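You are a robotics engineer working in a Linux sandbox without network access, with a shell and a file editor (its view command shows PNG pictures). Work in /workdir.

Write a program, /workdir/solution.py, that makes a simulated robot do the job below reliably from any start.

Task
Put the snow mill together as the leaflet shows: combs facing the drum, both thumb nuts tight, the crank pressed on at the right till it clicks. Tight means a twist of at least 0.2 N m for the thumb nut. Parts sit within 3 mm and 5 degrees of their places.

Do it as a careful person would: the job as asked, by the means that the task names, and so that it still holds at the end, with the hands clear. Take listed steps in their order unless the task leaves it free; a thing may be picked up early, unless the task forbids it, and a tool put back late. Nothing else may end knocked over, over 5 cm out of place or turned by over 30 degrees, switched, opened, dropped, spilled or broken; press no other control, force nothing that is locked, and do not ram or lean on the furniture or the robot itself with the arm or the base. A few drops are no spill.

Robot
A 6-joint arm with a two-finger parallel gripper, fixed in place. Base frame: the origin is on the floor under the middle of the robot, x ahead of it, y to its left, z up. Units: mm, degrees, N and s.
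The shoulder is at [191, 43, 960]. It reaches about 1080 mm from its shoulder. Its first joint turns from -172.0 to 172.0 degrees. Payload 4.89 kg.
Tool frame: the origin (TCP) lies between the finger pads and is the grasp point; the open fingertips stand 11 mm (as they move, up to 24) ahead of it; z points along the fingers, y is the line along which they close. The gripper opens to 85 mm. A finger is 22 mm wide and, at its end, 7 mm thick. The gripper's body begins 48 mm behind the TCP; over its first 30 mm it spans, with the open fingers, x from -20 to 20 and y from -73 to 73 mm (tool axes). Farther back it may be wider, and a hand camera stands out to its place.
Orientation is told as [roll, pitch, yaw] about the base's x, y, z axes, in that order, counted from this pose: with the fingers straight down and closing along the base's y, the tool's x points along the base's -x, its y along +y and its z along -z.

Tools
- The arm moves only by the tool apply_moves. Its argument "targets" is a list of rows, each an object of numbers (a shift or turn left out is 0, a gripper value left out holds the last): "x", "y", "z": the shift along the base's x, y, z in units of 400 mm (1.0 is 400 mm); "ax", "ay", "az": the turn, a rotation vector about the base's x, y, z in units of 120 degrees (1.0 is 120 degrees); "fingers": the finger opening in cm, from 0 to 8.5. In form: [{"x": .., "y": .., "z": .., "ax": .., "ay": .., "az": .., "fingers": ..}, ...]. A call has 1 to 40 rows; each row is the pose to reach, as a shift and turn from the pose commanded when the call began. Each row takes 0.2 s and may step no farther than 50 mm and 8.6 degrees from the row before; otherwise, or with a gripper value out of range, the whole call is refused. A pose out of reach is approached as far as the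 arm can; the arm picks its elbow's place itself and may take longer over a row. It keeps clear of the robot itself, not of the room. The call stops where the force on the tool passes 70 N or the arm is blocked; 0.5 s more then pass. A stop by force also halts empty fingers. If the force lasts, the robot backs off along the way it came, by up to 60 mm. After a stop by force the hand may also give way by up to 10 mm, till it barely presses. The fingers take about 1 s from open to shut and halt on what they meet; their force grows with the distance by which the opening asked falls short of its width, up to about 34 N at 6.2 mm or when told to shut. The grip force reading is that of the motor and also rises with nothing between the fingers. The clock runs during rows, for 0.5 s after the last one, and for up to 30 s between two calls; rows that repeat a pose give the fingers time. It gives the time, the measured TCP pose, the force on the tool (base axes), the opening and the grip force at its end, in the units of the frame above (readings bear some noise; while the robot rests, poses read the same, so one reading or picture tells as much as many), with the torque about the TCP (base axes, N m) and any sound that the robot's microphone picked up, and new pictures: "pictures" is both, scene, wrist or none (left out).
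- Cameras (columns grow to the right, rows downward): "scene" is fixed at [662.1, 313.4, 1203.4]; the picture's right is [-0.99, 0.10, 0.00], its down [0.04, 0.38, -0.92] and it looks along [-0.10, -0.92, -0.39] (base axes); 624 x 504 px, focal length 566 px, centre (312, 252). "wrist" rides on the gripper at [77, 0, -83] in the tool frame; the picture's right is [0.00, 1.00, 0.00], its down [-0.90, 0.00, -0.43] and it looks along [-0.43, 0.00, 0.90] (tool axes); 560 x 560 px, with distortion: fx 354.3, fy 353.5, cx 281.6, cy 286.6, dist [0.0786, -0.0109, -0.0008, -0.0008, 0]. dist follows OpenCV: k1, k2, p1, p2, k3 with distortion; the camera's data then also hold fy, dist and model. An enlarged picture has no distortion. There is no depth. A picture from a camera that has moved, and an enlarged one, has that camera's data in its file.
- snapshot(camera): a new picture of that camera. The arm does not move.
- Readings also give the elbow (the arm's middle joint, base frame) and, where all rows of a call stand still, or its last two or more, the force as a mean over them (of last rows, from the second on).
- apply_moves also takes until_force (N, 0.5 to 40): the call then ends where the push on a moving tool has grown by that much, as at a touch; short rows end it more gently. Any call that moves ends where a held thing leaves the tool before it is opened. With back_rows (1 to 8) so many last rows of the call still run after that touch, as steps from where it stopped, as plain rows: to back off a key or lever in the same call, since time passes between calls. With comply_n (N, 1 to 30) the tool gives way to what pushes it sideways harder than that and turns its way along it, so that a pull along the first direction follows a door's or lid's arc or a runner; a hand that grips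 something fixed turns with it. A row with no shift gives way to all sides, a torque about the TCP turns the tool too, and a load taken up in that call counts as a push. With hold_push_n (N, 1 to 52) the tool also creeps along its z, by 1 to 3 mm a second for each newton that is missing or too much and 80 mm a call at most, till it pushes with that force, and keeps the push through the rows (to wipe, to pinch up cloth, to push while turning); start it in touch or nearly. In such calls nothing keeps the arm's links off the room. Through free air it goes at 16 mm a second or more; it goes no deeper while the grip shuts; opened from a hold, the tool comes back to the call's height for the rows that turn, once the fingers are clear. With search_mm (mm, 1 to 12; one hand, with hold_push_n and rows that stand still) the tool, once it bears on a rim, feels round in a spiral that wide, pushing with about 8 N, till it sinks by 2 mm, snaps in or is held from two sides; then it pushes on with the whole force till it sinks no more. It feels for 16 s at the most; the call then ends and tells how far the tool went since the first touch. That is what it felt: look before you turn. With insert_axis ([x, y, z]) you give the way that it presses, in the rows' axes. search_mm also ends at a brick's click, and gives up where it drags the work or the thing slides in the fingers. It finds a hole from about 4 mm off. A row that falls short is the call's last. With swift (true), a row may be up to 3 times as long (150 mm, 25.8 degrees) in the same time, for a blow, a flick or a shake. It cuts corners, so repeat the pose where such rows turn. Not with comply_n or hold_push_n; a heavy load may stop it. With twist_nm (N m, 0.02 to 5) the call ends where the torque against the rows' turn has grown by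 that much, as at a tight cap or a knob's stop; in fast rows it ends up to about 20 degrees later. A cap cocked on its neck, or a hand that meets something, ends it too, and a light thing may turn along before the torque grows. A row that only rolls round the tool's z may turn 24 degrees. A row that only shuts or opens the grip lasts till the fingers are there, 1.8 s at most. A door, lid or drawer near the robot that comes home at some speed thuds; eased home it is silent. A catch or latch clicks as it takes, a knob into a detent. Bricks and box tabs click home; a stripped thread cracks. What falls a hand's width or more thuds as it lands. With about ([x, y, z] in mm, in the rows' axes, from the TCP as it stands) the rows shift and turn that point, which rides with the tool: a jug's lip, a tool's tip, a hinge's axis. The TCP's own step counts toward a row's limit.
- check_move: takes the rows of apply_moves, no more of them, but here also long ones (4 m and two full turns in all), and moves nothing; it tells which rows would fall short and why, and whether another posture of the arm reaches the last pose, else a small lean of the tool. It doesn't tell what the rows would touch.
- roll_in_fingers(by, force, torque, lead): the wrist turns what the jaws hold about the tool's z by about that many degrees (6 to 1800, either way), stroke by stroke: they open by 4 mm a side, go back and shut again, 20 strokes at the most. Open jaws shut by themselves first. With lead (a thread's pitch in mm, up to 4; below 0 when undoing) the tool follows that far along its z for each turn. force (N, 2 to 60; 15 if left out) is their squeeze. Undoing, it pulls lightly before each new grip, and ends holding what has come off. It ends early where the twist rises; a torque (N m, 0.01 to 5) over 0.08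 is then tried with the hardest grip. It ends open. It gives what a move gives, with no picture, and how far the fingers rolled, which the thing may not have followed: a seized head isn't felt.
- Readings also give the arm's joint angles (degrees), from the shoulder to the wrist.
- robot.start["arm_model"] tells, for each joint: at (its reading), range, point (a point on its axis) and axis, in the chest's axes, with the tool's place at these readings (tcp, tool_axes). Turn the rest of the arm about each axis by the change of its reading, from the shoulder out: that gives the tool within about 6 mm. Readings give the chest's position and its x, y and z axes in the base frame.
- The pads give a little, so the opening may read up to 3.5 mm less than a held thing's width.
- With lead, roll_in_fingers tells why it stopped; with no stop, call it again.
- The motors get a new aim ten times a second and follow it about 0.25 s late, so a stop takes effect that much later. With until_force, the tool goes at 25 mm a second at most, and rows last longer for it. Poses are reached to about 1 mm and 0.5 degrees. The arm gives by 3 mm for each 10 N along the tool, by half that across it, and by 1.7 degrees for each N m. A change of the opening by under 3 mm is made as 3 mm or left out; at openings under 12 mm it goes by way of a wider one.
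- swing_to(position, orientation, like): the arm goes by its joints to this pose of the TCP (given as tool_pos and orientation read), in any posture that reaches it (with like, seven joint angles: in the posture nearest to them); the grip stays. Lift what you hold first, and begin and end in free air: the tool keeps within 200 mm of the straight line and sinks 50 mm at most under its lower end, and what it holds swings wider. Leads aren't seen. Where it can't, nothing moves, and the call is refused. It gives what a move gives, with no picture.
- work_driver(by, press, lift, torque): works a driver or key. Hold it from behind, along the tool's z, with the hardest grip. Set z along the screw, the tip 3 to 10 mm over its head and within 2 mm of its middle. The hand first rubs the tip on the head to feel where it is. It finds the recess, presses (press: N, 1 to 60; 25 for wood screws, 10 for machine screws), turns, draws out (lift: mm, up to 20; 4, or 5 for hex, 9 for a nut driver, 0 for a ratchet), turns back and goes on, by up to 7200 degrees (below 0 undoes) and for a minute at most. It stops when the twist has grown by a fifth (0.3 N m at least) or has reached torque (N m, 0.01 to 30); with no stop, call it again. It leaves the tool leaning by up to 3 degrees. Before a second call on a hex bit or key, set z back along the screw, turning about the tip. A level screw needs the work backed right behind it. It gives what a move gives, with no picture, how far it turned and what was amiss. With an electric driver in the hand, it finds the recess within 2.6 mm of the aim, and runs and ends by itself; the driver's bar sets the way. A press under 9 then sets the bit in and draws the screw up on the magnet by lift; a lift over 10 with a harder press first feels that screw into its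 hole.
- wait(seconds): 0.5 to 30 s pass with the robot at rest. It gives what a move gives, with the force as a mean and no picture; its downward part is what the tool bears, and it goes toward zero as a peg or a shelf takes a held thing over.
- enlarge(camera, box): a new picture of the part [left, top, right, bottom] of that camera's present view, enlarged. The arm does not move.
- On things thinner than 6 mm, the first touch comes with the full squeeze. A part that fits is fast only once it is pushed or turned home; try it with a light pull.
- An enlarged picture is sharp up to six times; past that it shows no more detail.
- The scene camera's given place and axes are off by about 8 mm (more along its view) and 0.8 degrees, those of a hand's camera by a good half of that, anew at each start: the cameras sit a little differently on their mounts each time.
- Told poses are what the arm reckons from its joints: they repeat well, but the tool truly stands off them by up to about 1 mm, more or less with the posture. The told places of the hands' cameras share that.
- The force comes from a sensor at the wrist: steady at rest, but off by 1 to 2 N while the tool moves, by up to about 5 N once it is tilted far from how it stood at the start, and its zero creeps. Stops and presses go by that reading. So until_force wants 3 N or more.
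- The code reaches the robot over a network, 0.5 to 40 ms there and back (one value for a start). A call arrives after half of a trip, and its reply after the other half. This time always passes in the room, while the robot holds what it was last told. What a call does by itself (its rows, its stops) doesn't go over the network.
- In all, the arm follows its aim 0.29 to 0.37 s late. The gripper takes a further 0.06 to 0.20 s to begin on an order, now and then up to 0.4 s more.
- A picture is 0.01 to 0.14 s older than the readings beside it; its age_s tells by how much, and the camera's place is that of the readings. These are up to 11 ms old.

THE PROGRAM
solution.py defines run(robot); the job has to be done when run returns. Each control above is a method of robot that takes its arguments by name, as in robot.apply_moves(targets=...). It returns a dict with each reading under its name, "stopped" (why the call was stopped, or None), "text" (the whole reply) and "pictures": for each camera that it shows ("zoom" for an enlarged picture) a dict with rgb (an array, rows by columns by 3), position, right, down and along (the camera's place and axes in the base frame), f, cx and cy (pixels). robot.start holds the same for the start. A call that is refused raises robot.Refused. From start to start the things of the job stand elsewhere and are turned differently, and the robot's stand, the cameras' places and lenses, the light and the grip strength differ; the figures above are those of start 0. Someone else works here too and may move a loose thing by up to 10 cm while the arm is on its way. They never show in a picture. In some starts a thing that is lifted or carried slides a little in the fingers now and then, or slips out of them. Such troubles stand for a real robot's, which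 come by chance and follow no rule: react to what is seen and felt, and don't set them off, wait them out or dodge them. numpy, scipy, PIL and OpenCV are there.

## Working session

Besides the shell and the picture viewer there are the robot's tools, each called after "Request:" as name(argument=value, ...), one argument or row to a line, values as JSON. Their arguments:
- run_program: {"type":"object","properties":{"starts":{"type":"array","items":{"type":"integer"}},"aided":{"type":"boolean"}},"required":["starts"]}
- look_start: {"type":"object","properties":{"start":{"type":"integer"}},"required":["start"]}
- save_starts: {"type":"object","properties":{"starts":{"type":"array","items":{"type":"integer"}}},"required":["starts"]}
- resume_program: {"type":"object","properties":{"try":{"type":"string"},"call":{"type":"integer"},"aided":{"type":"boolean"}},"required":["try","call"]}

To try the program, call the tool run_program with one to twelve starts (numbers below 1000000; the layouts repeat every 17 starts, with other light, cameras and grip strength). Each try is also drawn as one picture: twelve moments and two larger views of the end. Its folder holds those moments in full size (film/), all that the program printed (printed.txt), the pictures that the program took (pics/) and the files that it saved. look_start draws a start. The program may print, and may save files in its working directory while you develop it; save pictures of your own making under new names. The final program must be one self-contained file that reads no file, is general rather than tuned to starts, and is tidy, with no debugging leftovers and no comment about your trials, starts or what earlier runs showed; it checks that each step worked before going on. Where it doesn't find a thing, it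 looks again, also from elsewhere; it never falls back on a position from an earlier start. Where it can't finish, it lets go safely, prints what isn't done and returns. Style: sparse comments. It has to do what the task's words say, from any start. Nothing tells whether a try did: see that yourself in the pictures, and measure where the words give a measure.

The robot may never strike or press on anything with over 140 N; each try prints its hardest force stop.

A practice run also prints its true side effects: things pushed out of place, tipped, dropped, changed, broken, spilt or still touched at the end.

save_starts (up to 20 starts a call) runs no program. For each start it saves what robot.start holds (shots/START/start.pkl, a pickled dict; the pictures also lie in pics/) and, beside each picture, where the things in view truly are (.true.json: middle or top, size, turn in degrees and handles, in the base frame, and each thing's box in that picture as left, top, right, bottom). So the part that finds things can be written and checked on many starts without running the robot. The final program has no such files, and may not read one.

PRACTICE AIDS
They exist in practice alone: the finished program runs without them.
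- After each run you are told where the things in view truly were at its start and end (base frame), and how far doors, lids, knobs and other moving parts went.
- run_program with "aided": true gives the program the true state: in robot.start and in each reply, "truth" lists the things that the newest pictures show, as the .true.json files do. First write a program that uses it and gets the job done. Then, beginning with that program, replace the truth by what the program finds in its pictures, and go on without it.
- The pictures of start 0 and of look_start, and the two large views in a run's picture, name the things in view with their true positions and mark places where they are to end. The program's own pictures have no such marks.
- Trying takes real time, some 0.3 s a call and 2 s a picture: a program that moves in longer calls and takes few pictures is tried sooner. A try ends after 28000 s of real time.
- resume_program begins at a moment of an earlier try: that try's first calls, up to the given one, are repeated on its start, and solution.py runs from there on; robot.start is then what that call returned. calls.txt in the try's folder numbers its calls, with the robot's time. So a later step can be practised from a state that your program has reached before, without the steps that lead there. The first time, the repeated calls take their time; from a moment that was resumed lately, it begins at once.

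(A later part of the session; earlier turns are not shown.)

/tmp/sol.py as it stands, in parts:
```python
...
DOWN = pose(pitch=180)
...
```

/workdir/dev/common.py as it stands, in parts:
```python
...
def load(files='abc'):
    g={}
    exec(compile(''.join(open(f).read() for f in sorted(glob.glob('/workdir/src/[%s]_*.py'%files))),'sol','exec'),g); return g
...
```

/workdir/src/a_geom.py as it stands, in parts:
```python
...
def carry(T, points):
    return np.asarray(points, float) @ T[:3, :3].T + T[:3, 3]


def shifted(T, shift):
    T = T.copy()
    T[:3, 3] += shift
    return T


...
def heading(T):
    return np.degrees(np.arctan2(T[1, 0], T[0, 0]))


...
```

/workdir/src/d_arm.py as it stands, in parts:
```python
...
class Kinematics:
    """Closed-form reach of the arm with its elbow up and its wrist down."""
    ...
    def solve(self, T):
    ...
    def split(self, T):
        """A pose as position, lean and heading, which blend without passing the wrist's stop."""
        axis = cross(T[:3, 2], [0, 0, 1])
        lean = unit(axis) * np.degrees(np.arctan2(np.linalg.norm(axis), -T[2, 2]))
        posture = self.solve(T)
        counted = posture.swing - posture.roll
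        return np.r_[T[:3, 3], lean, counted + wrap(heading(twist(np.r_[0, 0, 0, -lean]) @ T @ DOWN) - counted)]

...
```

```bash
cd /workdir && cat src/e_bench.py src/z_run.py dev/hooks.py dev/common.py dev/truth.py dev/t6.py
```

```text
# ---------------------------------------------------------------- the bench

class Bench:
    """What stands where, and how to move and look around without touching it."""

    def __init__(self, robot):
        self.robot, self.arm = robot, Arm(robot)
        self.kin = self.arm.kin
        self.mill = self.leaflet = self.held = self.hold = None
        self.parts = []

    def things(self, without=()):
        fixed = [(MILL, self.mill), (LEAFLET, self.leaflet)]
        loose = [(p.kind.model, p.pose) for p in self.parts if p is not self.held and p not in without]
        return [(model, T) for model, T in fixed + loose if T is not None]

    def load(self):
        return [(self.held.kind.model, self.hold)] if self.held else []

    def room(self, tool, width, things, load=(), limit=12.0):
        """The least room around the hand, its load and the arm's links."""
        balls, least = self.kin.links(tool), limit
        for model, T in [(gripper(width), tool)] + [(model, tool @ hold) for model, hold in load]:
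            for other, O in things:
                least = clearance(model, T, other, O, least)
        for other, O in things:
            least = other.nearness(carry(inv(O), balls), least + 50) - 50
        return min(least, balls[:, 2].min() - self.mill[2, 3] - 50)

    def height(self, tool, width, load=()):
        """How far the hand and its load are over the table."""
        return min(carry(tool @ hold, model.corners)[:, 2].min()
                   for model, hold in [(gripper(width), np.eye(4)), *load]) - self.mill[2, 3]

    def routes(self, goal):
        """Ways to the goal, straight or over the top, those that keep well clear of everything first."""
        def room(T):
            return min(self.room(T, self.arm.width, things, load), self.height(T, self.arm.width, load))

        start, things, load, tight = self.arm.tool, self.things(), self.load(), []
        ends = [(T, room(T)) for T in (start, goal)]
        for rise in (None, 0, 40, 80, 130, 190, 260):
            top = max(start[2, 3], goal[2, 3]) + (rise or 0)
            stops = [start, goal] if rise is None else [
                start, *(shifted(T, [0, 0, top - T[2, 3]]) for T in (start, goal)), goal]
            legs = [[self.kin.nearest(T) for T in self.kin.line(A, B, 13, 5)]
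                    for A, B in zip(stops, stops[1:]) if sum(gap(A, B)) > 0.5]
            spare = 12.0
            for T in itertools.chain(*legs):
                free = room(T) if self.kin.reaches(T, 0) else 0
                if not any(free > own - 1 and np.hypot(*(T - E)[:2, 3]) < 10 and gap(T, E)[1] < 3 for E, own in ends):
                    spare = min(spare, free)
                if spare < 1.5:
                    break
            path = [T for leg in legs for T in leg[:-1][2::3] + leg[-1:]] or [goal]
            if spare > 11.9:
                yield path
            elif spare >= 1.5:
                tight.append((spare, path))
        yield from (path for _, path in sorted(tight, key=lambda t: -t[0]))

    def travel(self, goal):
        for path in self.routes(goal):
            if self.arm.can_pass(path):
                return self.arm.go(*path, step=44)
        raise Failed("no clear way for the hand")

    def outlooks(self, point, distance, slant=0.0):
        """Tool poses from which the hand camera sees this point, the best first."""
        now, options = self.kin.split(self.arm.tool), []
        for lean, yaw, share in itertools.product((25.5, 13, 0, -15), range(0, 360, 15), (1.0, 0.8)):
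            turned = pose(yaw=yaw, pitch=lean) @ DOWN
            T = shifted(turned, point - carry(turned @ self.arm.mount, [0, 0, distance * share]))
            if self.kin.reaches(T, 6) and np.hypot(*(T[:3, 3] - self.kin.foot)[:2]) > 430:
                cost = abs(25.5 - lean - slant) * 6 + abs(self.kin.split(T)[6] - now[6]) * 0.3 + (1 - share) * 400
                options.append((cost, T))
        things = self.things()
        for _, T in sorted(options, key=lambda o: o[0]):
            if self.room(T, self.arm.width, things, self.load(), 25) >= 25:
                yield T

    def look_at(self, point, reach, distance, slant=0.0):
        """A picture of the table within reach of a point, or None if the arm cannot get one."""
        for T in itertools.islice(self.outlooks(point, distance, slant), 4):
            try:
                self.travel(T)
            except Failed:
                continue
            return self.picture(point + reach * np.array([[1, 0, 0], [-1, 0, 0], [0, 1, 0], [0, -1, 0]])
                                @ pose(yaw=heading(T))[:3, :3].T)
        return None

    def picture(self, points=None):
        self.arm.rest()
        return self.arm.picture(points)

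    def scene(self):
        picture = self.robot.snapshot(camera="scene")["pictures"]["scene"]
        camera = pose(*picture["position"])
        camera[:3, :3] = np.c_[picture["right"], picture["down"], picture["along"]]
        return View(picture, camera)

    def spot_mill(self, view):
        """The mill's rough pose from the teal patches of a picture, or None."""
        patches = cv2.morphologyEx(np.uint8(teal(view.rgb)), cv2.MORPH_OPEN, np.ones((5, 5)))
        _, _, stats, centres = cv2.connectedComponentsWithStats(patches)
        spots, found = [], [(0.45, None)]
        for area, centre in zip(stats[1:, 4], centres[1:]):
            ray = view.camera[:3, :3] @ np.r_[(centre - view.centre) / view.f, 1]
            depth = (TABLE + 65 - view.camera[2, 3]) / min(ray[2], -1e-3)
            spot = view.camera[:3, 3] + depth * ray
            if np.hypot(*spot[:2]) < 1150:
                spots.append((area * depth ** 2, *spot[:2]))
        for _, x, y in sorted(spots, reverse=True)[:2]:
            plan = TableMap([view], pose(x, y, TABLE), (-150, 150), (-150, 150))
            for T, flip in itertools.product(plan.find(MILL, np.eye(4), 180, 4), (0, 180)):
                T = T @ pose(yaw=flip)
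                T = best_match([view], MILL, T, T @ grid((0, 6, 2), (1, 6, 2), (2, 8, 4), (5, 3, 1.5)), blur=1.5)[0]
                T, support = refine([view], MILL, T, [5, 5, 5, 0.1, 0.1, 3], reaches=(3, 2, 1))
                facing = T[:2, 1] @ T[:2, 3] > 0
                found.append((support + 0.08 * facing, T))
        return max(found, key=lambda f: f[0])[1]

    def spot_leaflet(self, views):
        T, mill = self.mill @ pose(0, 185), [(MILL, self.mill)]
        outlines = [Outline(view, LEAFLET, T, hand=False, border=-5000) for view in views]
        for search, blur in ((grid((0, 200, 10), (1, 100, 6), (5, 12, 2)), 4), (grid((0, 10, 2), (1, 6, 1), (5, 2, 0.5)), 1)):
            T = (T @ search)[np.argmax(sum(o.match(T @ search, blur) for o in outlines))]
        self.leaflet = refine(views, LEAFLET, T, [4, 4, 1, 0.3, 0.1, 1], mill, (4, 2))[0]

    def find_mill(self):
        scene = self.scene()
        self.mill = self.spot_mill(scene)
        self.spot_leaflet([scene])
        while self.kin.solve(self.arm.tool).swing < MAST_SWING + 3:
            axis = pose(*self.kin.foot)
            self.arm.go(axis @ pose(yaw=4) @ inv(axis) @ self.arm.tool)
        view = self.look_at(carry(self.mill, [0, 0, 60]), 230, 330)
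        self.mill = self.spot_mill(view)
        self.spot_leaflet([scene, view])

    def calibrate(self):
        arm, views, pads = self.arm, [], []
        facing = self.kin.solve(shifted(DOWN, self.mill[:3, 3]))
        outline = carry(self.mill, list(itertools.product((-55, 55), (-75, 75), (70, 135))))
        for roll, height in ((150, 175), (100, 250), (45, 175), (-45, 175), (-80, 250), (-135, 175)):
            T = shifted(pose(yaw=facing.swing + facing.roll - roll) @ DOWN, carry(self.mill, [0, 0, height]))
            self.travel(self.kin.nearest(T))
            views.append(self.picture(outline))
        self.travel(self.kin.nearest(shifted(arm.tool, self.mill[:3, :3] @ [0, -130, 20])))
        for width in (24, 50, OPEN):
            arm.grip(width)
            tips = itertools.product((-14, 14), (-width / 2 - 12, width / 2 + 12), (-22, 26))
            pads.append(self.picture(carry(arm.tool, list(tips))))
        self.mill, arm.mount, support = calibration(views, pads, self.mill, arm.mount)
        print("CAL", untwist(self.mill), untwist(inv(MOUNT) @ arm.mount), support)

    def weigh(self, kind, T, views, others, reach=2.0):
        """The pose near T of a part that lies on the table, and how well the pictures bear it out."""
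        search = grid((0, reach, 1), (1, reach, 1), (5, 2 + reach, 2))
        T, score = best_match(views, kind.model, T, around(kind.model, T, search), others, 0.8)
        if score < kind.sure / 2:
            return T, score / 2
        T = refine(views, kind.model, T, [1.5, 1.5, 0.3, 0.05, 0.05, 3], others, (1.5, 0.8, 0.4, 0.2))[0]
        score = best_match(views, kind.model, T, T[None], others, 0.5)[1]
        if kind.colour:
            score *= np.interp(kind.colour(*colours(views, kind.mark, T, others)), (0.05, 0.3), (0.5, 1))
        elif kind.mark is not kind.model:
            score = 0.7 * score + 0.3 * best_match(views, kind.mark, T, T[None], others, 0.8)[1]
        return T, score

    def search(self, views, xs, ys):
        """Adds the parts still missing that these pictures show on a patch of the table."""
        plan = None
        for kind in KINDS:
            missing = kind.count - sum(p.kind is kind for p in self.parts)
            if not missing:
                continue
            known = self.things()
            if plan is None or kind in (COMBS, NUTS):
                plan = TableMap(views, self.mill, xs, ys, known)
            guesses = plan.find(kind.model, kind.lying, kind.period, 10 + 8 * missing)
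            if kind is DRUMS:
                guesses += [p.pose @ pose(z=33) @ flip for p in self.parts if p.kind is RESTS for flip in turns(180)]
            found = [self.weigh(kind, T, views, known) for T in guesses]
            found.sort(key=lambda f: -f[1])
            print("  search", kind.name, np.array([f[1] for f in found[:5]]), end=" ")
            for T, score in found:
                if score > kind.sure and missing and all(clearance(kind.model, T, *o, 0) > -1 for o in self.things()):
                    self.parts.append(Part(kind, T))
                    missing -= 1
                    print("%.2f" % score, carry(inv(self.mill) @ T, kind.model.middle)[:2].round(), end=" ")
            print()

    def missing(self):
        return [kind for kind in KINDS if sum(p.kind is kind for p in self.parts) < kind.count]

    def survey(self):
        """Looks over the table, from above and then from other sides, till all parts are found."""
        views = []
        for slant, shift in ((0, 0), (25, 50), (35, -50)):
            for x, y in ((0, -170), (-260, -170), (-260, 60), (0, 70), (240, 60), (240, -170)):
                views.append(self.look_at(carry(self.mill, [x + shift, y, 10]), 190, 340, slant))
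            views = [view for view in views if view]
            self.spot_leaflet(views)
            self.search(views, (-450, 420), (-330, 230))
            if not self.missing():
                return


def run(robot):
    b = Bench(robot)
    b.find_mill()
    b.calibrate()
    for x, y in ((0, -170), (-260, -170), (-260, 60), (0, 70), (240, 60), (240, -170)):
        b.look_at(carry(b.mill, [x, y, 10]), 190, 340)


# ---- dev hooks
import pickle as _pickle, time as _time, traceback as _tb
np.set_printoptions(suppress=True, linewidth=200, precision=2)
_LOG = {"views": [], "fits": [], "notes": []}
_View = View.__init__
def _init(self, picture, camera, tool=None, width=None):
    _View(self, picture, camera, tool, width)
    self.id = len(_LOG["views"])
    _LOG["views"].append(dict(jpg=cv2.imencode(".png", self.rgb)[1], f=picture["f"], cx=picture["cx"], cy=picture["cy"], camera=camera, tool=tool, width=width))
View.__init__ = _init
_refine = refine
def refine(views, model, T, *a, **k):
    out = _refine(views, model, T, *a, **k)
    name = next((n for n, v in globals().items() if v is model), None)
    _LOG["fits"].append(([(v.id, v.camera) for v in views], name, T, out[0], out[1]))
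    return out
_run = run
def run(robot):
    t = _time.process_time()
    try:
        _run(robot)
    finally:
        print("cpu", round(_time.process_time() - t))
        _pickle.dump(_LOG, open("log.pkl", "wb"))
_fi = Failed.__init__
def _finit(self, *a):
    Exception.__init__(self, *a); print("   !", *a)
Failed.__init__ = _finit
_note = Arm.note
def _nnote(self, reply):
    t = reply.get("text", "")
    extra = {k: v for k, v in reply.items() if k not in ("text", "time_s", "tool_pos", "orientation", "force", "moment", "width", "grip_force", "joint angles", "elbow", "pictures", "mean force", "chest position", "chest axes", "arm_model", "truth") and v}
    if extra: print("   ~", reply["time_s"], extra)
    return _note(self, reply)
Arm.note = _nnote
import sys,pickle,json,time,glob
def load(files='abc'):
    g={}
    exec(compile(''.join(open(f).read() for f in sorted(glob.glob('/workdir/src/[%s]_*.py'%files))),'sol','exec'),g); return g
import numpy as np, cv2
np.set_printoptions(suppress=True,linewidth=190,precision=2)
def rundir(k):
    return sorted(glob.glob(f'/workdir/runs/*{k}'))[-1]
def views(g,k):
    L=pickle.load(open(rundir(k)+'/log.pkl','rb'))
    class Lazy(dict):
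        def __missing__(s,i):
            v=L['views'][i]; s[i]=g['View'](dict(rgb=cv2.imdecode(v['jpg'],1),f=v['f'],cx=v['cx'],cy=v['cy']),v['camera'],v['tool'],v['width']); s[i].id=i; return s[i]
    return Lazy(),L
def overlay(g,v,things,scale=1.0,gain=True,text=''):
    im=v.rgb.astype(np.float32)
    if gain: im=255*(im/max(60,np.percentile(im,99.5))).clip(0,1)**.75
    im=cv2.resize(np.uint8(im),None,fx=scale,fy=scale,interpolation=cv2.INTER_CUBIC if scale>1 else cv2.INTER_AREA)
    for k,(m,T,*c) in enumerate(things):
        o=g['Outline'](v,m,T,hand=m not in [x[0] for x in v.hand()])
        if len(o.points):
            for p in (o.project(g['inv'](v.camera)@T)[0]+.5)*scale: im[int(p[1]),int(p[0])]=c[0] if c else (255,0,255)
    cv2.putText(im,text,(4,14),0,.45,(255,255,0)); return im
def sheet(ims,n,out='/workdir/v/t.png'):
    h=max(i.shape[0] for i in ims); w=max(i.shape[1] for i in ims); S=np.zeros((h*((len(ims)+n-1)//n),w*n,3),np.uint8)
    for k,i in enumerate(ims): S[k//n*h:k//n*h+i.shape[0],k%n*w:k%n*w+i.shape[1]]=i
    cv2.imwrite(out,S[...,::-1])
import json,glob
from lay import MOD,tpose
def truth(s):
    th={}
    for c in ('scene','wrist'):
        for t in json.load(open(f'/workdir/shots/{s%17}/pics/000_{c}.true.json'))['things']: th[(t['name'],tuple(t['centre']))]=t
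    return [(t['name'],tpose(t)[1]) for t in th.values() if t['name'] in MOD]
from common import *
g=load('abcde'); globals().update(g)
from truth import truth
cal=pickle.load(open('cal.pkl','rb'))
class R: start=pickle.load(open('/workdir/shots/9/start.pkl','rb'))
for k in sys.argv[1:] or cal:
    M,mt=cal[k]; V,L=views(g,k); s=int(k.split('start')[1]); vs=[V[i] for i in list(range(11,17))]
    for v in vs: v.camera=v.tool@mt
    b=Bench(R); b.mill=M; b.spot_leaflet(vs); t=time.time(); print(k,untwist(inv(M)@b.leaflet))
    b.search(vs,(-450,420),(-330,230)); tr=truth(s)
    print('  t',round(time.time()-t),[k.name for k in b.missing()],'BAD',[(p.kind.name,round(d)) for p in b.parts for d in [min(np.linalg.norm((p.pose-U)[:2,3])+abs(wrap((heading(p.pose)-heading(U))*360/p.kind.period)*p.kind.period/360) for n,U in tr)] if d>6])
```

```bash
cd /workdir/dev && (timeout 560 python t6.py 008_start4 008_start1 009_start0 009_start2 009_start3 > /tmp/t6a.txt 2>&1 & timeout 560 python t6.py 009_start6 009_start7 009_start12 009_start13 009_start15 > /tmp/t6b.txt 2>&1; wait); cat /tmp/t6a.txt /tmp/t6b.txt
```

```text
008_start4 [-42.32 167.56   1.85   0.02  -0.04   2.34]
  search hopper [0.71 0.6  0.35 0.3  0.3 ] 0.71 [248.  77.] 
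  search lid [0.89 0.31 0.25 0.24 0.23] 0.89 [297. -79.] 
  search drawer [0.77 0.56 0.54 0.45 0.37] 0.77 [-176.   79.] 
  search screen [0.81 0.35 0.34 0.34 0.33] 0.81 [-178.  -87.] 
  search drum rest [0.51 0.31 0.31 0.28 0.27] 0.51 [ 256. -212.] 
  search drum [0.36 0.23 0.23 0.13 0.1 ] 0.36 [ 265. -213.] 
  search crank [0.54 0.53 0.24 0.24 0.22] 0.54 [179. -74.] 
  search comb [0.53 0.53 0.47 0.47 0.32] 0.53 [  97. -198.] 0.47 [ -14. -200.] 
  search thumb nut [0.88 0.85 0.47 0.43 0.23] 0.88 [  25. -157.] 0.85 [ -89. -150.] 
  search bearing [0.63 0.38 0.36 0.35 0.34] 0.63 [-270. -220.] 
  search keeper [0.58 0.53 0.37 0.29 0.27] 0.58 [-342.   64.] 0.53 [-92. -68.] 
  t 13 ['bearing'] BAD []
008_start1 [  0.66 209.71   0.89  -0.06   0.07  -0.04]
  search hopper [0.75 0.75 0.38 0.36 0.35] 0.75 [220.  65.] 
  search lid [0.92 0.32 0.27 0.24 0.23] 0.92 [ 293. -123.] 
  search drawer [0.66 0.66 0.6  0.58 0.49] 0.66 [-36. 124.] 
  search screen [0.85 0.54 0.41 0.37 0.34] 0.85 [-136. -171.] 
  search drum rest [0.51 0.27 0.26 0.26 0.24] 0.51 [ 258. -230.] 
  search drum [0.44 0.27 0.26 0.23 0.08] 0.44 [ 266. -231.] 
  search crank [0.56 0.54 0.48 0.24 0.2 ] 0.56 [ 176. -124.] 
  search comb [0.59 0.54 0.54 0.46 0.46] 0.59 [  17. -180.] 0.54 [ 126. -191.] 
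  search thumb nut [0.88 0.88 0.33 0.16 0.16] 0.88 [-120.  -63.] 0.88 [-103.    4.] 
  search bearing [0.62 0.59 0.58 0.28 0.23] 0.62 [127. -47.] 0.59 [-205.  -48.] 
  search keeper [0.59 0.59 0.53 0.25 0.25] 0.59 [-142.  121.] 0.53 [-256.   42.] 
  t 14 [] BAD []
009_start0 [ -7.05 201.7    2.55  -0.15   0.16  -0.87]
  search hopper [0.8  0.39 0.34 0.34 0.33] 0.80 [195.  69.] 
  search lid [0.95 0.29 0.27 0.27 0.27] 0.95 [277. -96.] 
  search drawer [0.73 0.54 0.47 0.46 0.32] 0.73 [-122.  112.] 
  search screen [0.87 0.43 0.37 0.36 0.34] 0.87 [-257. -179.] 
  search drum rest [0.52 0.39 0.35 0.33 0.33] 0.52 [ 240. -225.] 
  search drum [0.43 0.14 0.11 0.1  0.1 ] 0.43 [ 249. -226.] 
  search crank [0.58 0.28 0.25 0.23 0.2 ] 0.58 [149. -87.] 
  search comb [0.56 0.54 0.43 0.39 0.38] 0.56 [  -2. -192.] 0.54 [ 120. -208.] 
  search thumb nut [0.88 0.82 0.45 0.36 0.36] 0.88 [  62. -143.] 0.82 [ -74. -105.] 
  search bearing [0.62 0.61 0.58 0.41 0.27] 0.62 [ 15. 136.] 0.58 [-162.  -50.] 
  search keeper [0.63 0.6  0.57 0.54 0.53] 0.63 [-235.  -25.] 0.57 [-260.   88.] 
  t 15 [] BAD []
009_start2 [-99.65 137.45  -3.23   0.24  -0.25  -7.98]
  search hopper [0.71 0.35 0.34 0.33 0.31] 0.71 [266. 101.] 
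  search lid [0.91 0.33 0.31 0.27 0.26] 0.91 [275. -52.] 
  search drawer [0.64 0.55 0.53 0.47 0.31] 0.64 [-273.    9.] 
  search screen [0.89 0.88 0.34 0.34 0.33] 0.89 [-287. -188.] 
  search drum rest [0.49 0.32 0.31 0.23 0.23] 0.49 [ 272. -222.] 
  search drum [0.43 0.28 0.2  0.19 0.08] 0.43 [ 281. -221.] 
  search crank [0.58 0.57 0.36 0.29 0.2 ] 0.58 [141. -36.] 
  search comb [0.48 0.44 0.34 0.24 0.17] 0.48 [ -25. -208.] 0.44 [-105. -162.] 
  search thumb nut [0.81 0.79 0.4  0.32 0.31] 0.81 [ -34. -130.] 0.79 [  43. -116.] 
  search bearing [0.61 0.58 0.29 0.27 0.17] 0.61 [-316. -110.] 0.58 [  43. -220.] 
  search keeper [0.48 0.46 0.42 0.42 0.29] 0.48 [-165.    3.] 0.42 [-183. -170.] 
  t 13 [] BAD []
009_start3 [-58.23 198.12   1.49   0.12  -0.18  -0.81]
  search hopper [0.7  0.3  0.29 0.28 0.25] 0.70 [211.  68.] 
  search lid [0.88 0.23 0.22 0.21 0.21] 0.88 [ 286. -111.] 
  search drawer [0.67 0.54 0.54 0.52 0.31] 0.67 [-159.   34.] 
  search screen [0.84 0.36 0.3  0.28 0.26] 0.84 [-245. -152.] 
  search drum rest [0.5  0.49 0.26 0.25 0.24] 0.50 [ 213. -231.] 
  search drum [0.35 0.19 0.14 0.11 0.08] 0.35 [ 222. -231.] 
  search crank [0.51 0.48 0.35 0.34 0.26] 0.51 [153. -85.] 
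  search comb [0.46 0.43 0.31 0.26 0.24] 0.46 [  94. -215.] 0.43 [  -5. -203.] 
  search thumb nut [0.86 0.84 0.38 0.34 0.33] 0.86 [ -86. -165.] 0.84 [-105.  -95.] 
  search bearing [0.62 0.55 0.4  0.33 0.28] 0.62 [-151. -228.] 0.55 [-209.  157.] 
  search keeper [0.63 0.61 0.24 0.21 0.19] 0.63 [-146. -153.] 0.61 [-38. 138.] 
  t 13 [] BAD []
009_start6 [  0.61 209.14   1.98  -0.01   0.02  -0.02]
  search hopper [0.78 0.4  0.38 0.37 0.34] 0.78 [268.  69.] 
  search lid [0.93 0.39 0.33 0.29 0.26] 0.93 [ 256. -122.] 
  search drawer [0.79 0.57 0.56 0.47 0.35] 0.79 [-267.   94.] 
  search screen [0.76 0.34 0.34 0.29 0.29] 0.76 [-225.  -85.] 
  search drum rest [0.59 0.46 0.34 0.31 0.29] 0.59 [ 229. -217.] 
  search drum [0.44 0.24 0.19 0.1  0.1 ] 0.44 [ 237. -218.] 
  search crank [0.62 0.57 0.45 0.36 0.33] 0.62 [ 141. -115.] 
  search comb [0.57 0.53 0.52 0.42 0.41] 0.57 [  -6. -168.] 0.52 [-156. -228.] 
  search thumb nut [0.92 0.87 0.48 0.35 0.34] 0.92 [  65. -125.] 0.87 [ -92. -149.] 
  search bearing [0.62 0.61 0.61 0.29 0.26] 0.62 [ 43. 153.] 0.61 [  64. -233.] 
  search keeper [0.53 0.53 0.52 0.28 0.28] 0.53 [-145.  121.] 0.53 [130.  15.] 
  t 16 [] BAD []
009_start7 [-68.64 209.45   0.19  -0.    -0.     0.28]
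  search hopper [0.78 0.4  0.35 0.35 0.34] 0.78 [150. 112.] 
  search lid [0.87 0.29 0.26 0.24 0.24] 0.87 [273. -48.] 
  search drawer [0.68 0.66 0.56 0.55 0.35] 0.68 [-139.   55.] 
  search screen [0.79 0.42 0.35 0.33 0.33] 0.79 [-272. -175.] 
  search drum rest [0.52 0.43 0.35 0.26 0.25] 0.52 [ 229. -200.] 
  search drum [0.38 0.22 0.2  0.13 0.09] 0.38 [ 237. -198.] 
  search crank [0.51 0.45 0.33 0.31 0.29] 0.51 [160. -86.] 
  search comb [0.66 0.64 0.56 0.52 0.48] 0.66 [  45. -171.] 0.45 [-127. -129.] 
  search thumb nut [0.89 0.81 0.4  0.31 0.16] 0.89 [ -54. -157.] 0.81 [  61. -115.] 
  search bearing [0.56 0.56 0.54 0.21 0.19] 0.56 [-171.  -54.] 0.54 [ 128. -222.] 
  search keeper [0.65 0.52 0.28 0.25 0.22] 0.65 [-276.  -17.] 0.52 [  35. -227.] 
  t 17 [] BAD []
009_start12 [ 14.39 194.58   1.95   0.14  -0.18  -1.52]
  search hopper [0.77 0.38 0.32 0.29 0.27] 0.77 [179.  59.] 
  search lid [0.93 0.26 0.26 0.26 0.25] 0.93 [ 294. -130.] 
  search drawer [0.84 0.84 0.58 0.58 0.57] 0.84 [-270.   87.] 
  search screen [0.83 0.82 0.33 0.33 0.32] 0.83 [-268.  -58.] 
  search drum rest [0.55 0.32 0.28 0.26 0.22] 0.55 [ 201. -232.] 
  search drum [0.42 0.18 0.17 0.15 0.1 ] 0.42 [ 210. -231.] 
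  search crank [0.57 0.47 0.3  0.21 0.21] 0.57 [ 145. -131.] 
  search comb [0.57 0.52 0.07 0.06 0.06] 0.57 [ -71. -211.] 0.52 [  56. -165.] 
  search thumb nut [0.85 0.79 0.35 0.34 0.33] 0.85 [ -93. -122.] 0.79 [ -24. -139.] 
  search bearing [0.61 0.61 0.58 0.58 0.25] 0.61 [-338.  -55.] 0.61 [-182.  -18.] 
  search keeper [0.64 0.64 0.24 0.23 0.23] 0.64 [-136.   88.] 0.64 [-122.  -18.] 
  t 12 [] BAD []
009_start13 [-101.08  147.53   -2.13   -0.14    0.18    3.  ]
  search hopper [0.86 0.46 0.41 0.41 0.36] 0.86 [201.  42.] 
  search lid [0.95 0.36 0.32 0.29 0.28] 0.95 [ 285. -120.] 
  search drawer [0.86 0.86 0.65 0.65 0.62] 0.86 [-274.   41.] 
  search screen [0.84 0.7  0.66 0.55 0.33] 0.84 [-239. -211.] 
  search drum rest [0.58 0.4  0.4  0.35 0.35] 0.58 [ 254. -211.] 
  search drum [0.45 0.24 0.23 0.12 0.12] 0.45 [ 263. -212.] 
  search crank [0.59 0.58 0.51 0.19 0.18] 0.58 [150. -94.] 
  search comb [0.55 0.55 0.29 0.28 0.27] 0.55 [-103. -160.] 
  search thumb nut [0.88 0.87 0.45 0.42 0.35] 0.88 [-135.   -2.] 0.87 [  19. -147.] 
  search bearing [0.58 0.58 0.58 0.36 0.29] 0.58 [-174.  -49.] 0.58 [-153. -102.] 
  search keeper [0.67 0.65 0.65 0.24 0.23] 0.67 [-150. -167.] 0.65 [  40. -200.] 
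  t 15 ['comb'] BAD []
009_start15 [ 71.86 164.7    0.16   0.13   0.14   3.7 ]
  search hopper [0.79 0.45 0.35 0.34 0.1 ] 0.79 [193.  39.] 
  search lid [0.94 0.33 0.29 0.25 0.24] 0.94 [279. -94.] 
  search drawer [0.83 0.61 0.59 0.46 0.36] 0.83 [-283.   71.] 
  search screen [0.72 0.36 0.3  0.27 0.24] 0.72 [-244. -157.] 
  search drum rest [0.52 0.52 0.29 0.28 0.26] 0.52 [ 206. -220.] 
  search drum [0.48 0.26 0.13 0.12 0.11] 0.48 [ 215. -219.] 
  search crank [0.58 0.41 0.21 0.2  0.18] 0.58 [155. -95.] 
  search comb [0.64 0.63 0.56 0.08 0.08] 0.64 [ -31. -221.] 0.56 [  65. -209.] 
  search thumb nut [0.89 0.86 0.37 0.36 0.32] 0.89 [ -52. -156.] 0.86 [  13. -131.] 
  search bearing [0.62 0.61 0.58 0.3  0.24] 0.62 [-237.  -31.] 0.58 [-183.  -15.] 
  search keeper [0.64 0.62 0.58 0.41 0.25] 0.64 [-127. -155.] 0.58 [ 43. 109.] 
  t 13 [] BAD []
```

View /workdir/start0/pics/000_scene.png

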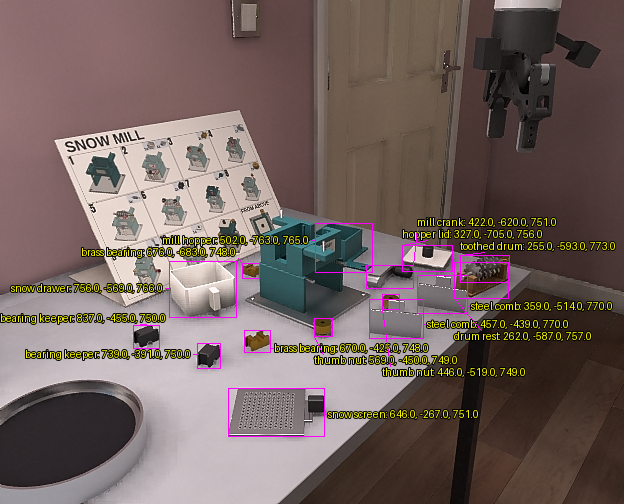

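```bash
cd /workdir && python - <<'E'
import pickle,numpy as np
s=pickle.load(open('shots/4/start.pkl','rb'))
print(s['arm_model']['range'])
E
cat dev/lay.py | head -30; python - <<'E'
import json
d=json.load(open('/workdir/shots/4/pics/000_scene.true.json'))
for t in d['things'][:6]: print(t)
print([t['name'] for t in d['things']])
E
cd dev; python - <<'E'
from common import *
g=load('abcde'); globals().update(g)
cal=pickle.load(open('cal.pkl','rb'))
for k,(M,mt) in cal.items():
    s=int(k.split('start')[1]); st=pickle.load(open(f'/workdir/shots/{s}/start.pkl','rb')); kin=Kinematics(st)
    out=[]
    for p in [(38.2,78.4,128),(38.2,78.4,150),(-38.2,-78.4,128),(0,0,170),(70,0,100),(0,-170,40)]:
        P=kin.solve(shifted(DOWN,carry(M,p))); out.append(P.spare.min())
    print(k,np.array(out),kin.foot,heading(M))
E
```

```text
[[-170.0, 170.0], [-95.0, 112.0], [0.0, 0.0], [2.0, 164.0], [-66.0, 273.0], [-170.0, 170.0], [-175.0, 175.0]]
from common import *
globals().update(load())
mills=pickle.load(open('mills.pkl','rb'))
MOD={'snow screen':(SCREEN,0,(0,12)),'snow drawer':(DRAWER,0,(0,9)),'brass bearing':(BEARING,0,(0,0)),'bearing keeper':(KEEPER,0,(0,0)),'steel comb':(COMB,0,(0,-7.5)),
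'toothed drum':(DRUM,90,(-9,0)),'mill hopper':(HOPPER,0,(0,0)),'hopper lid':(LID,0,(0,0)),'thumb nut':(NUT,0,(0,0)),'mill crank':(CRANK,-90,(-30,-31.5)),'drum rest':(REST,0,(0,0))}
def tpose(t):
    m,dy,o=MOD[t['name']]; z={'toothed drum':773,'mill crank':750.6}.get(t['name'],740)
    return m,pose(*t['centre'][:2],z,t['yaw']+dy)@pose(*o)
if __name__=='__main__':
    tiles=[]
    for s in range(17):
        th={}
        for c in ('scene','wrist'):
            for t in json.load(open(f'/workdir/shots/{s}/pics/000_{c}.true.json'))['things']: th[(t['name'],tuple(t['centre']))]=t
        M=mills[s]; im=np.full((350,500,3),255,np.uint8)
        def px(p): return np.int32(np.c_[250+p[:,0]*.5,175-p[:,1]*.5])
        def draw(m,T,col):
            for so in m.solids: cv2.polylines(im,[cv2.convexHull(px(carry(inv(M)@T,so.corners)))],True,col,1)
        draw(MILL,M,(0,150,150))
        for t in th.values():
            if t['name'] not in MOD: print(s,t['name'],carry(inv(M),t['centre']).round(),t['size'],round(wrap(t['yaw']-heading(M)))); continue
            m,T=tpose(t); draw(m,T,{'brass bearing':(200,140,0),'thumb nut':(255,0,0)}.get(t['name'],(0,0,0)))
        a=np.radians(np.arange(0,360,2))
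        for r in (430,900): cv2.polylines(im,[px(carry(inv(M),np.c_[60+r*np.cos(a),r*np.sin(a),a*0]))],True,(0,0,255),1)
        cv2.putText(im,f'{s} n={len(th)}',(5,15),0,.5,(255,0,255)); cv2.rectangle(im,(0,0),(499,349),(0,0,0)); tiles.append(im)
        P=np.array([carry(inv(M),t['centre']) for t in th.values() if t['name'] in MOD]); print(s,len(P),P.min(0).round(),P.max(0).round(),'maxrad',max(np.hypot(t['centre'][0]-60,t['centre'][1]) for t in th.values() if t['name'] in MOD).round(),'minrad',min(np.hypot(t['centre'][0]-60,t['centre'][1]) for t in th.values() if t['name'] in MOD).round())
    tiles.append(tiles[0]*0)
    for k in range(2): cv2.imwrite(f'/workdir/v/lay{k}.png',np.vstack([np.hstack(tiles[9*k+3*r:9*k+3*r+3]) for r in range(3)])[...,::-1])
{'name': 'snow screen', 'centre': [620.0, -494.0, 751.0], 'size': [89.0, 113.0, 22.0], 'yaw': -127.0, 'tilt': 0, 'foot_top_z': [740.0, 762.0], 'box': [247, 358, 338, 409]}
{'name': 'snow drawer', 'centre': [736.0, -612.0, 766.0], 'size': [88.0, 108.0, 52.0], 'yaw': -147.0, 'tilt': 0, 'foot_top_z': [740.0, 792.0], 'box': [166, 299, 246, 367]}
{'name': 'brass bearing', 'centre': [590.0, -335.0, 748.0], 'size': [19.0, 32.0, 16.0], 'yaw': -126.0, 'tilt': 0, 'foot_top_z': [740.0, 756.0], 'box': [331, 441, 364, 471]}
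{'name': 'bearing keeper', 'centre': [573.0, -569.0, 750.0], 'size': [19.0, 32.0, 19.0], 'yaw': 144.0, 'tilt': 0, 'foot_top_z': [740.0, 759.0], 'box': [312, 336, 333, 360]}
{'name': 'steel comb', 'centre': [424.0, -531.0, 770.0], 'size': [79.0, 19.0, 60.0], 'yaw': -132.0, 'tilt': 0, 'foot_top_z': [740.0, 800.0], 'box': [414, 319, 444, 371]}
{'name': 'brass bearing', 'centre': [666.0, -354.0, 748.0], 'size': [19.0, 32.0, 16.0], 'yaw': -98.0, 'tilt': 0, 'foot_top_z': [740.0, 756.0], 'box': [264, 441, 293, 464]}
['snow screen', 'snow drawer', 'brass bearing', 'bearing keeper', 'steel comb', 'brass bearing', 'bearing keeper', 'steel comb', 'toothed drum', 'mill hopper', 'hopper lid', 'thumb nut', 'thumb nut', 'mill crank']
008_start4 [-13.41 -17.66 152.23  60.32  60.98 251.63] [ 60.    0.4 959.9] -134.92778537383958
008_start1 [104.6   99.66 275.56 179.01 170.95 239.57] [ 60.1   0.  960.1] -135.01879564939262
009_start0 [ 49.73  45.12 207.9  119.31 129.23 315.54] [ 60.   -0.1 960. ] -134.98583849565802
009_start2 [141.65 136.4  303.69 211.44 218.49 230.97] [ 60.2   0.  959.8] -135.237276171226
009_start3 [ 92.44  87.59 254.86 163.33 169.22 281.79] [ 59.9   0.1 960.1] -134.95009883926198
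009_start6 [150.   144.75 296.3  212.9  234.48 229.5 ] [ 59.9   0.2 960. ] -134.9306773960611
009_start7 [ 34.89  30.41 200.83 108.23 108.93 300.7 ] [ 60.1  -0.1 960.1] -134.80652783353761
009_start12 [  2.02  -2.29 155.95  70.36  83.55 264.69] [ 60.    0.  959.9] -134.85033208298117
009_start13 [ 98.32  93.42 256.35 167.17 177.86 276.62] [ 59.9   0.  960. ] -134.96065899657145
009_start15 [260.41 254.12 240.54 243.52 292.84 308.37] [ 59.9   0.  960. ] 134.91305275894814
```

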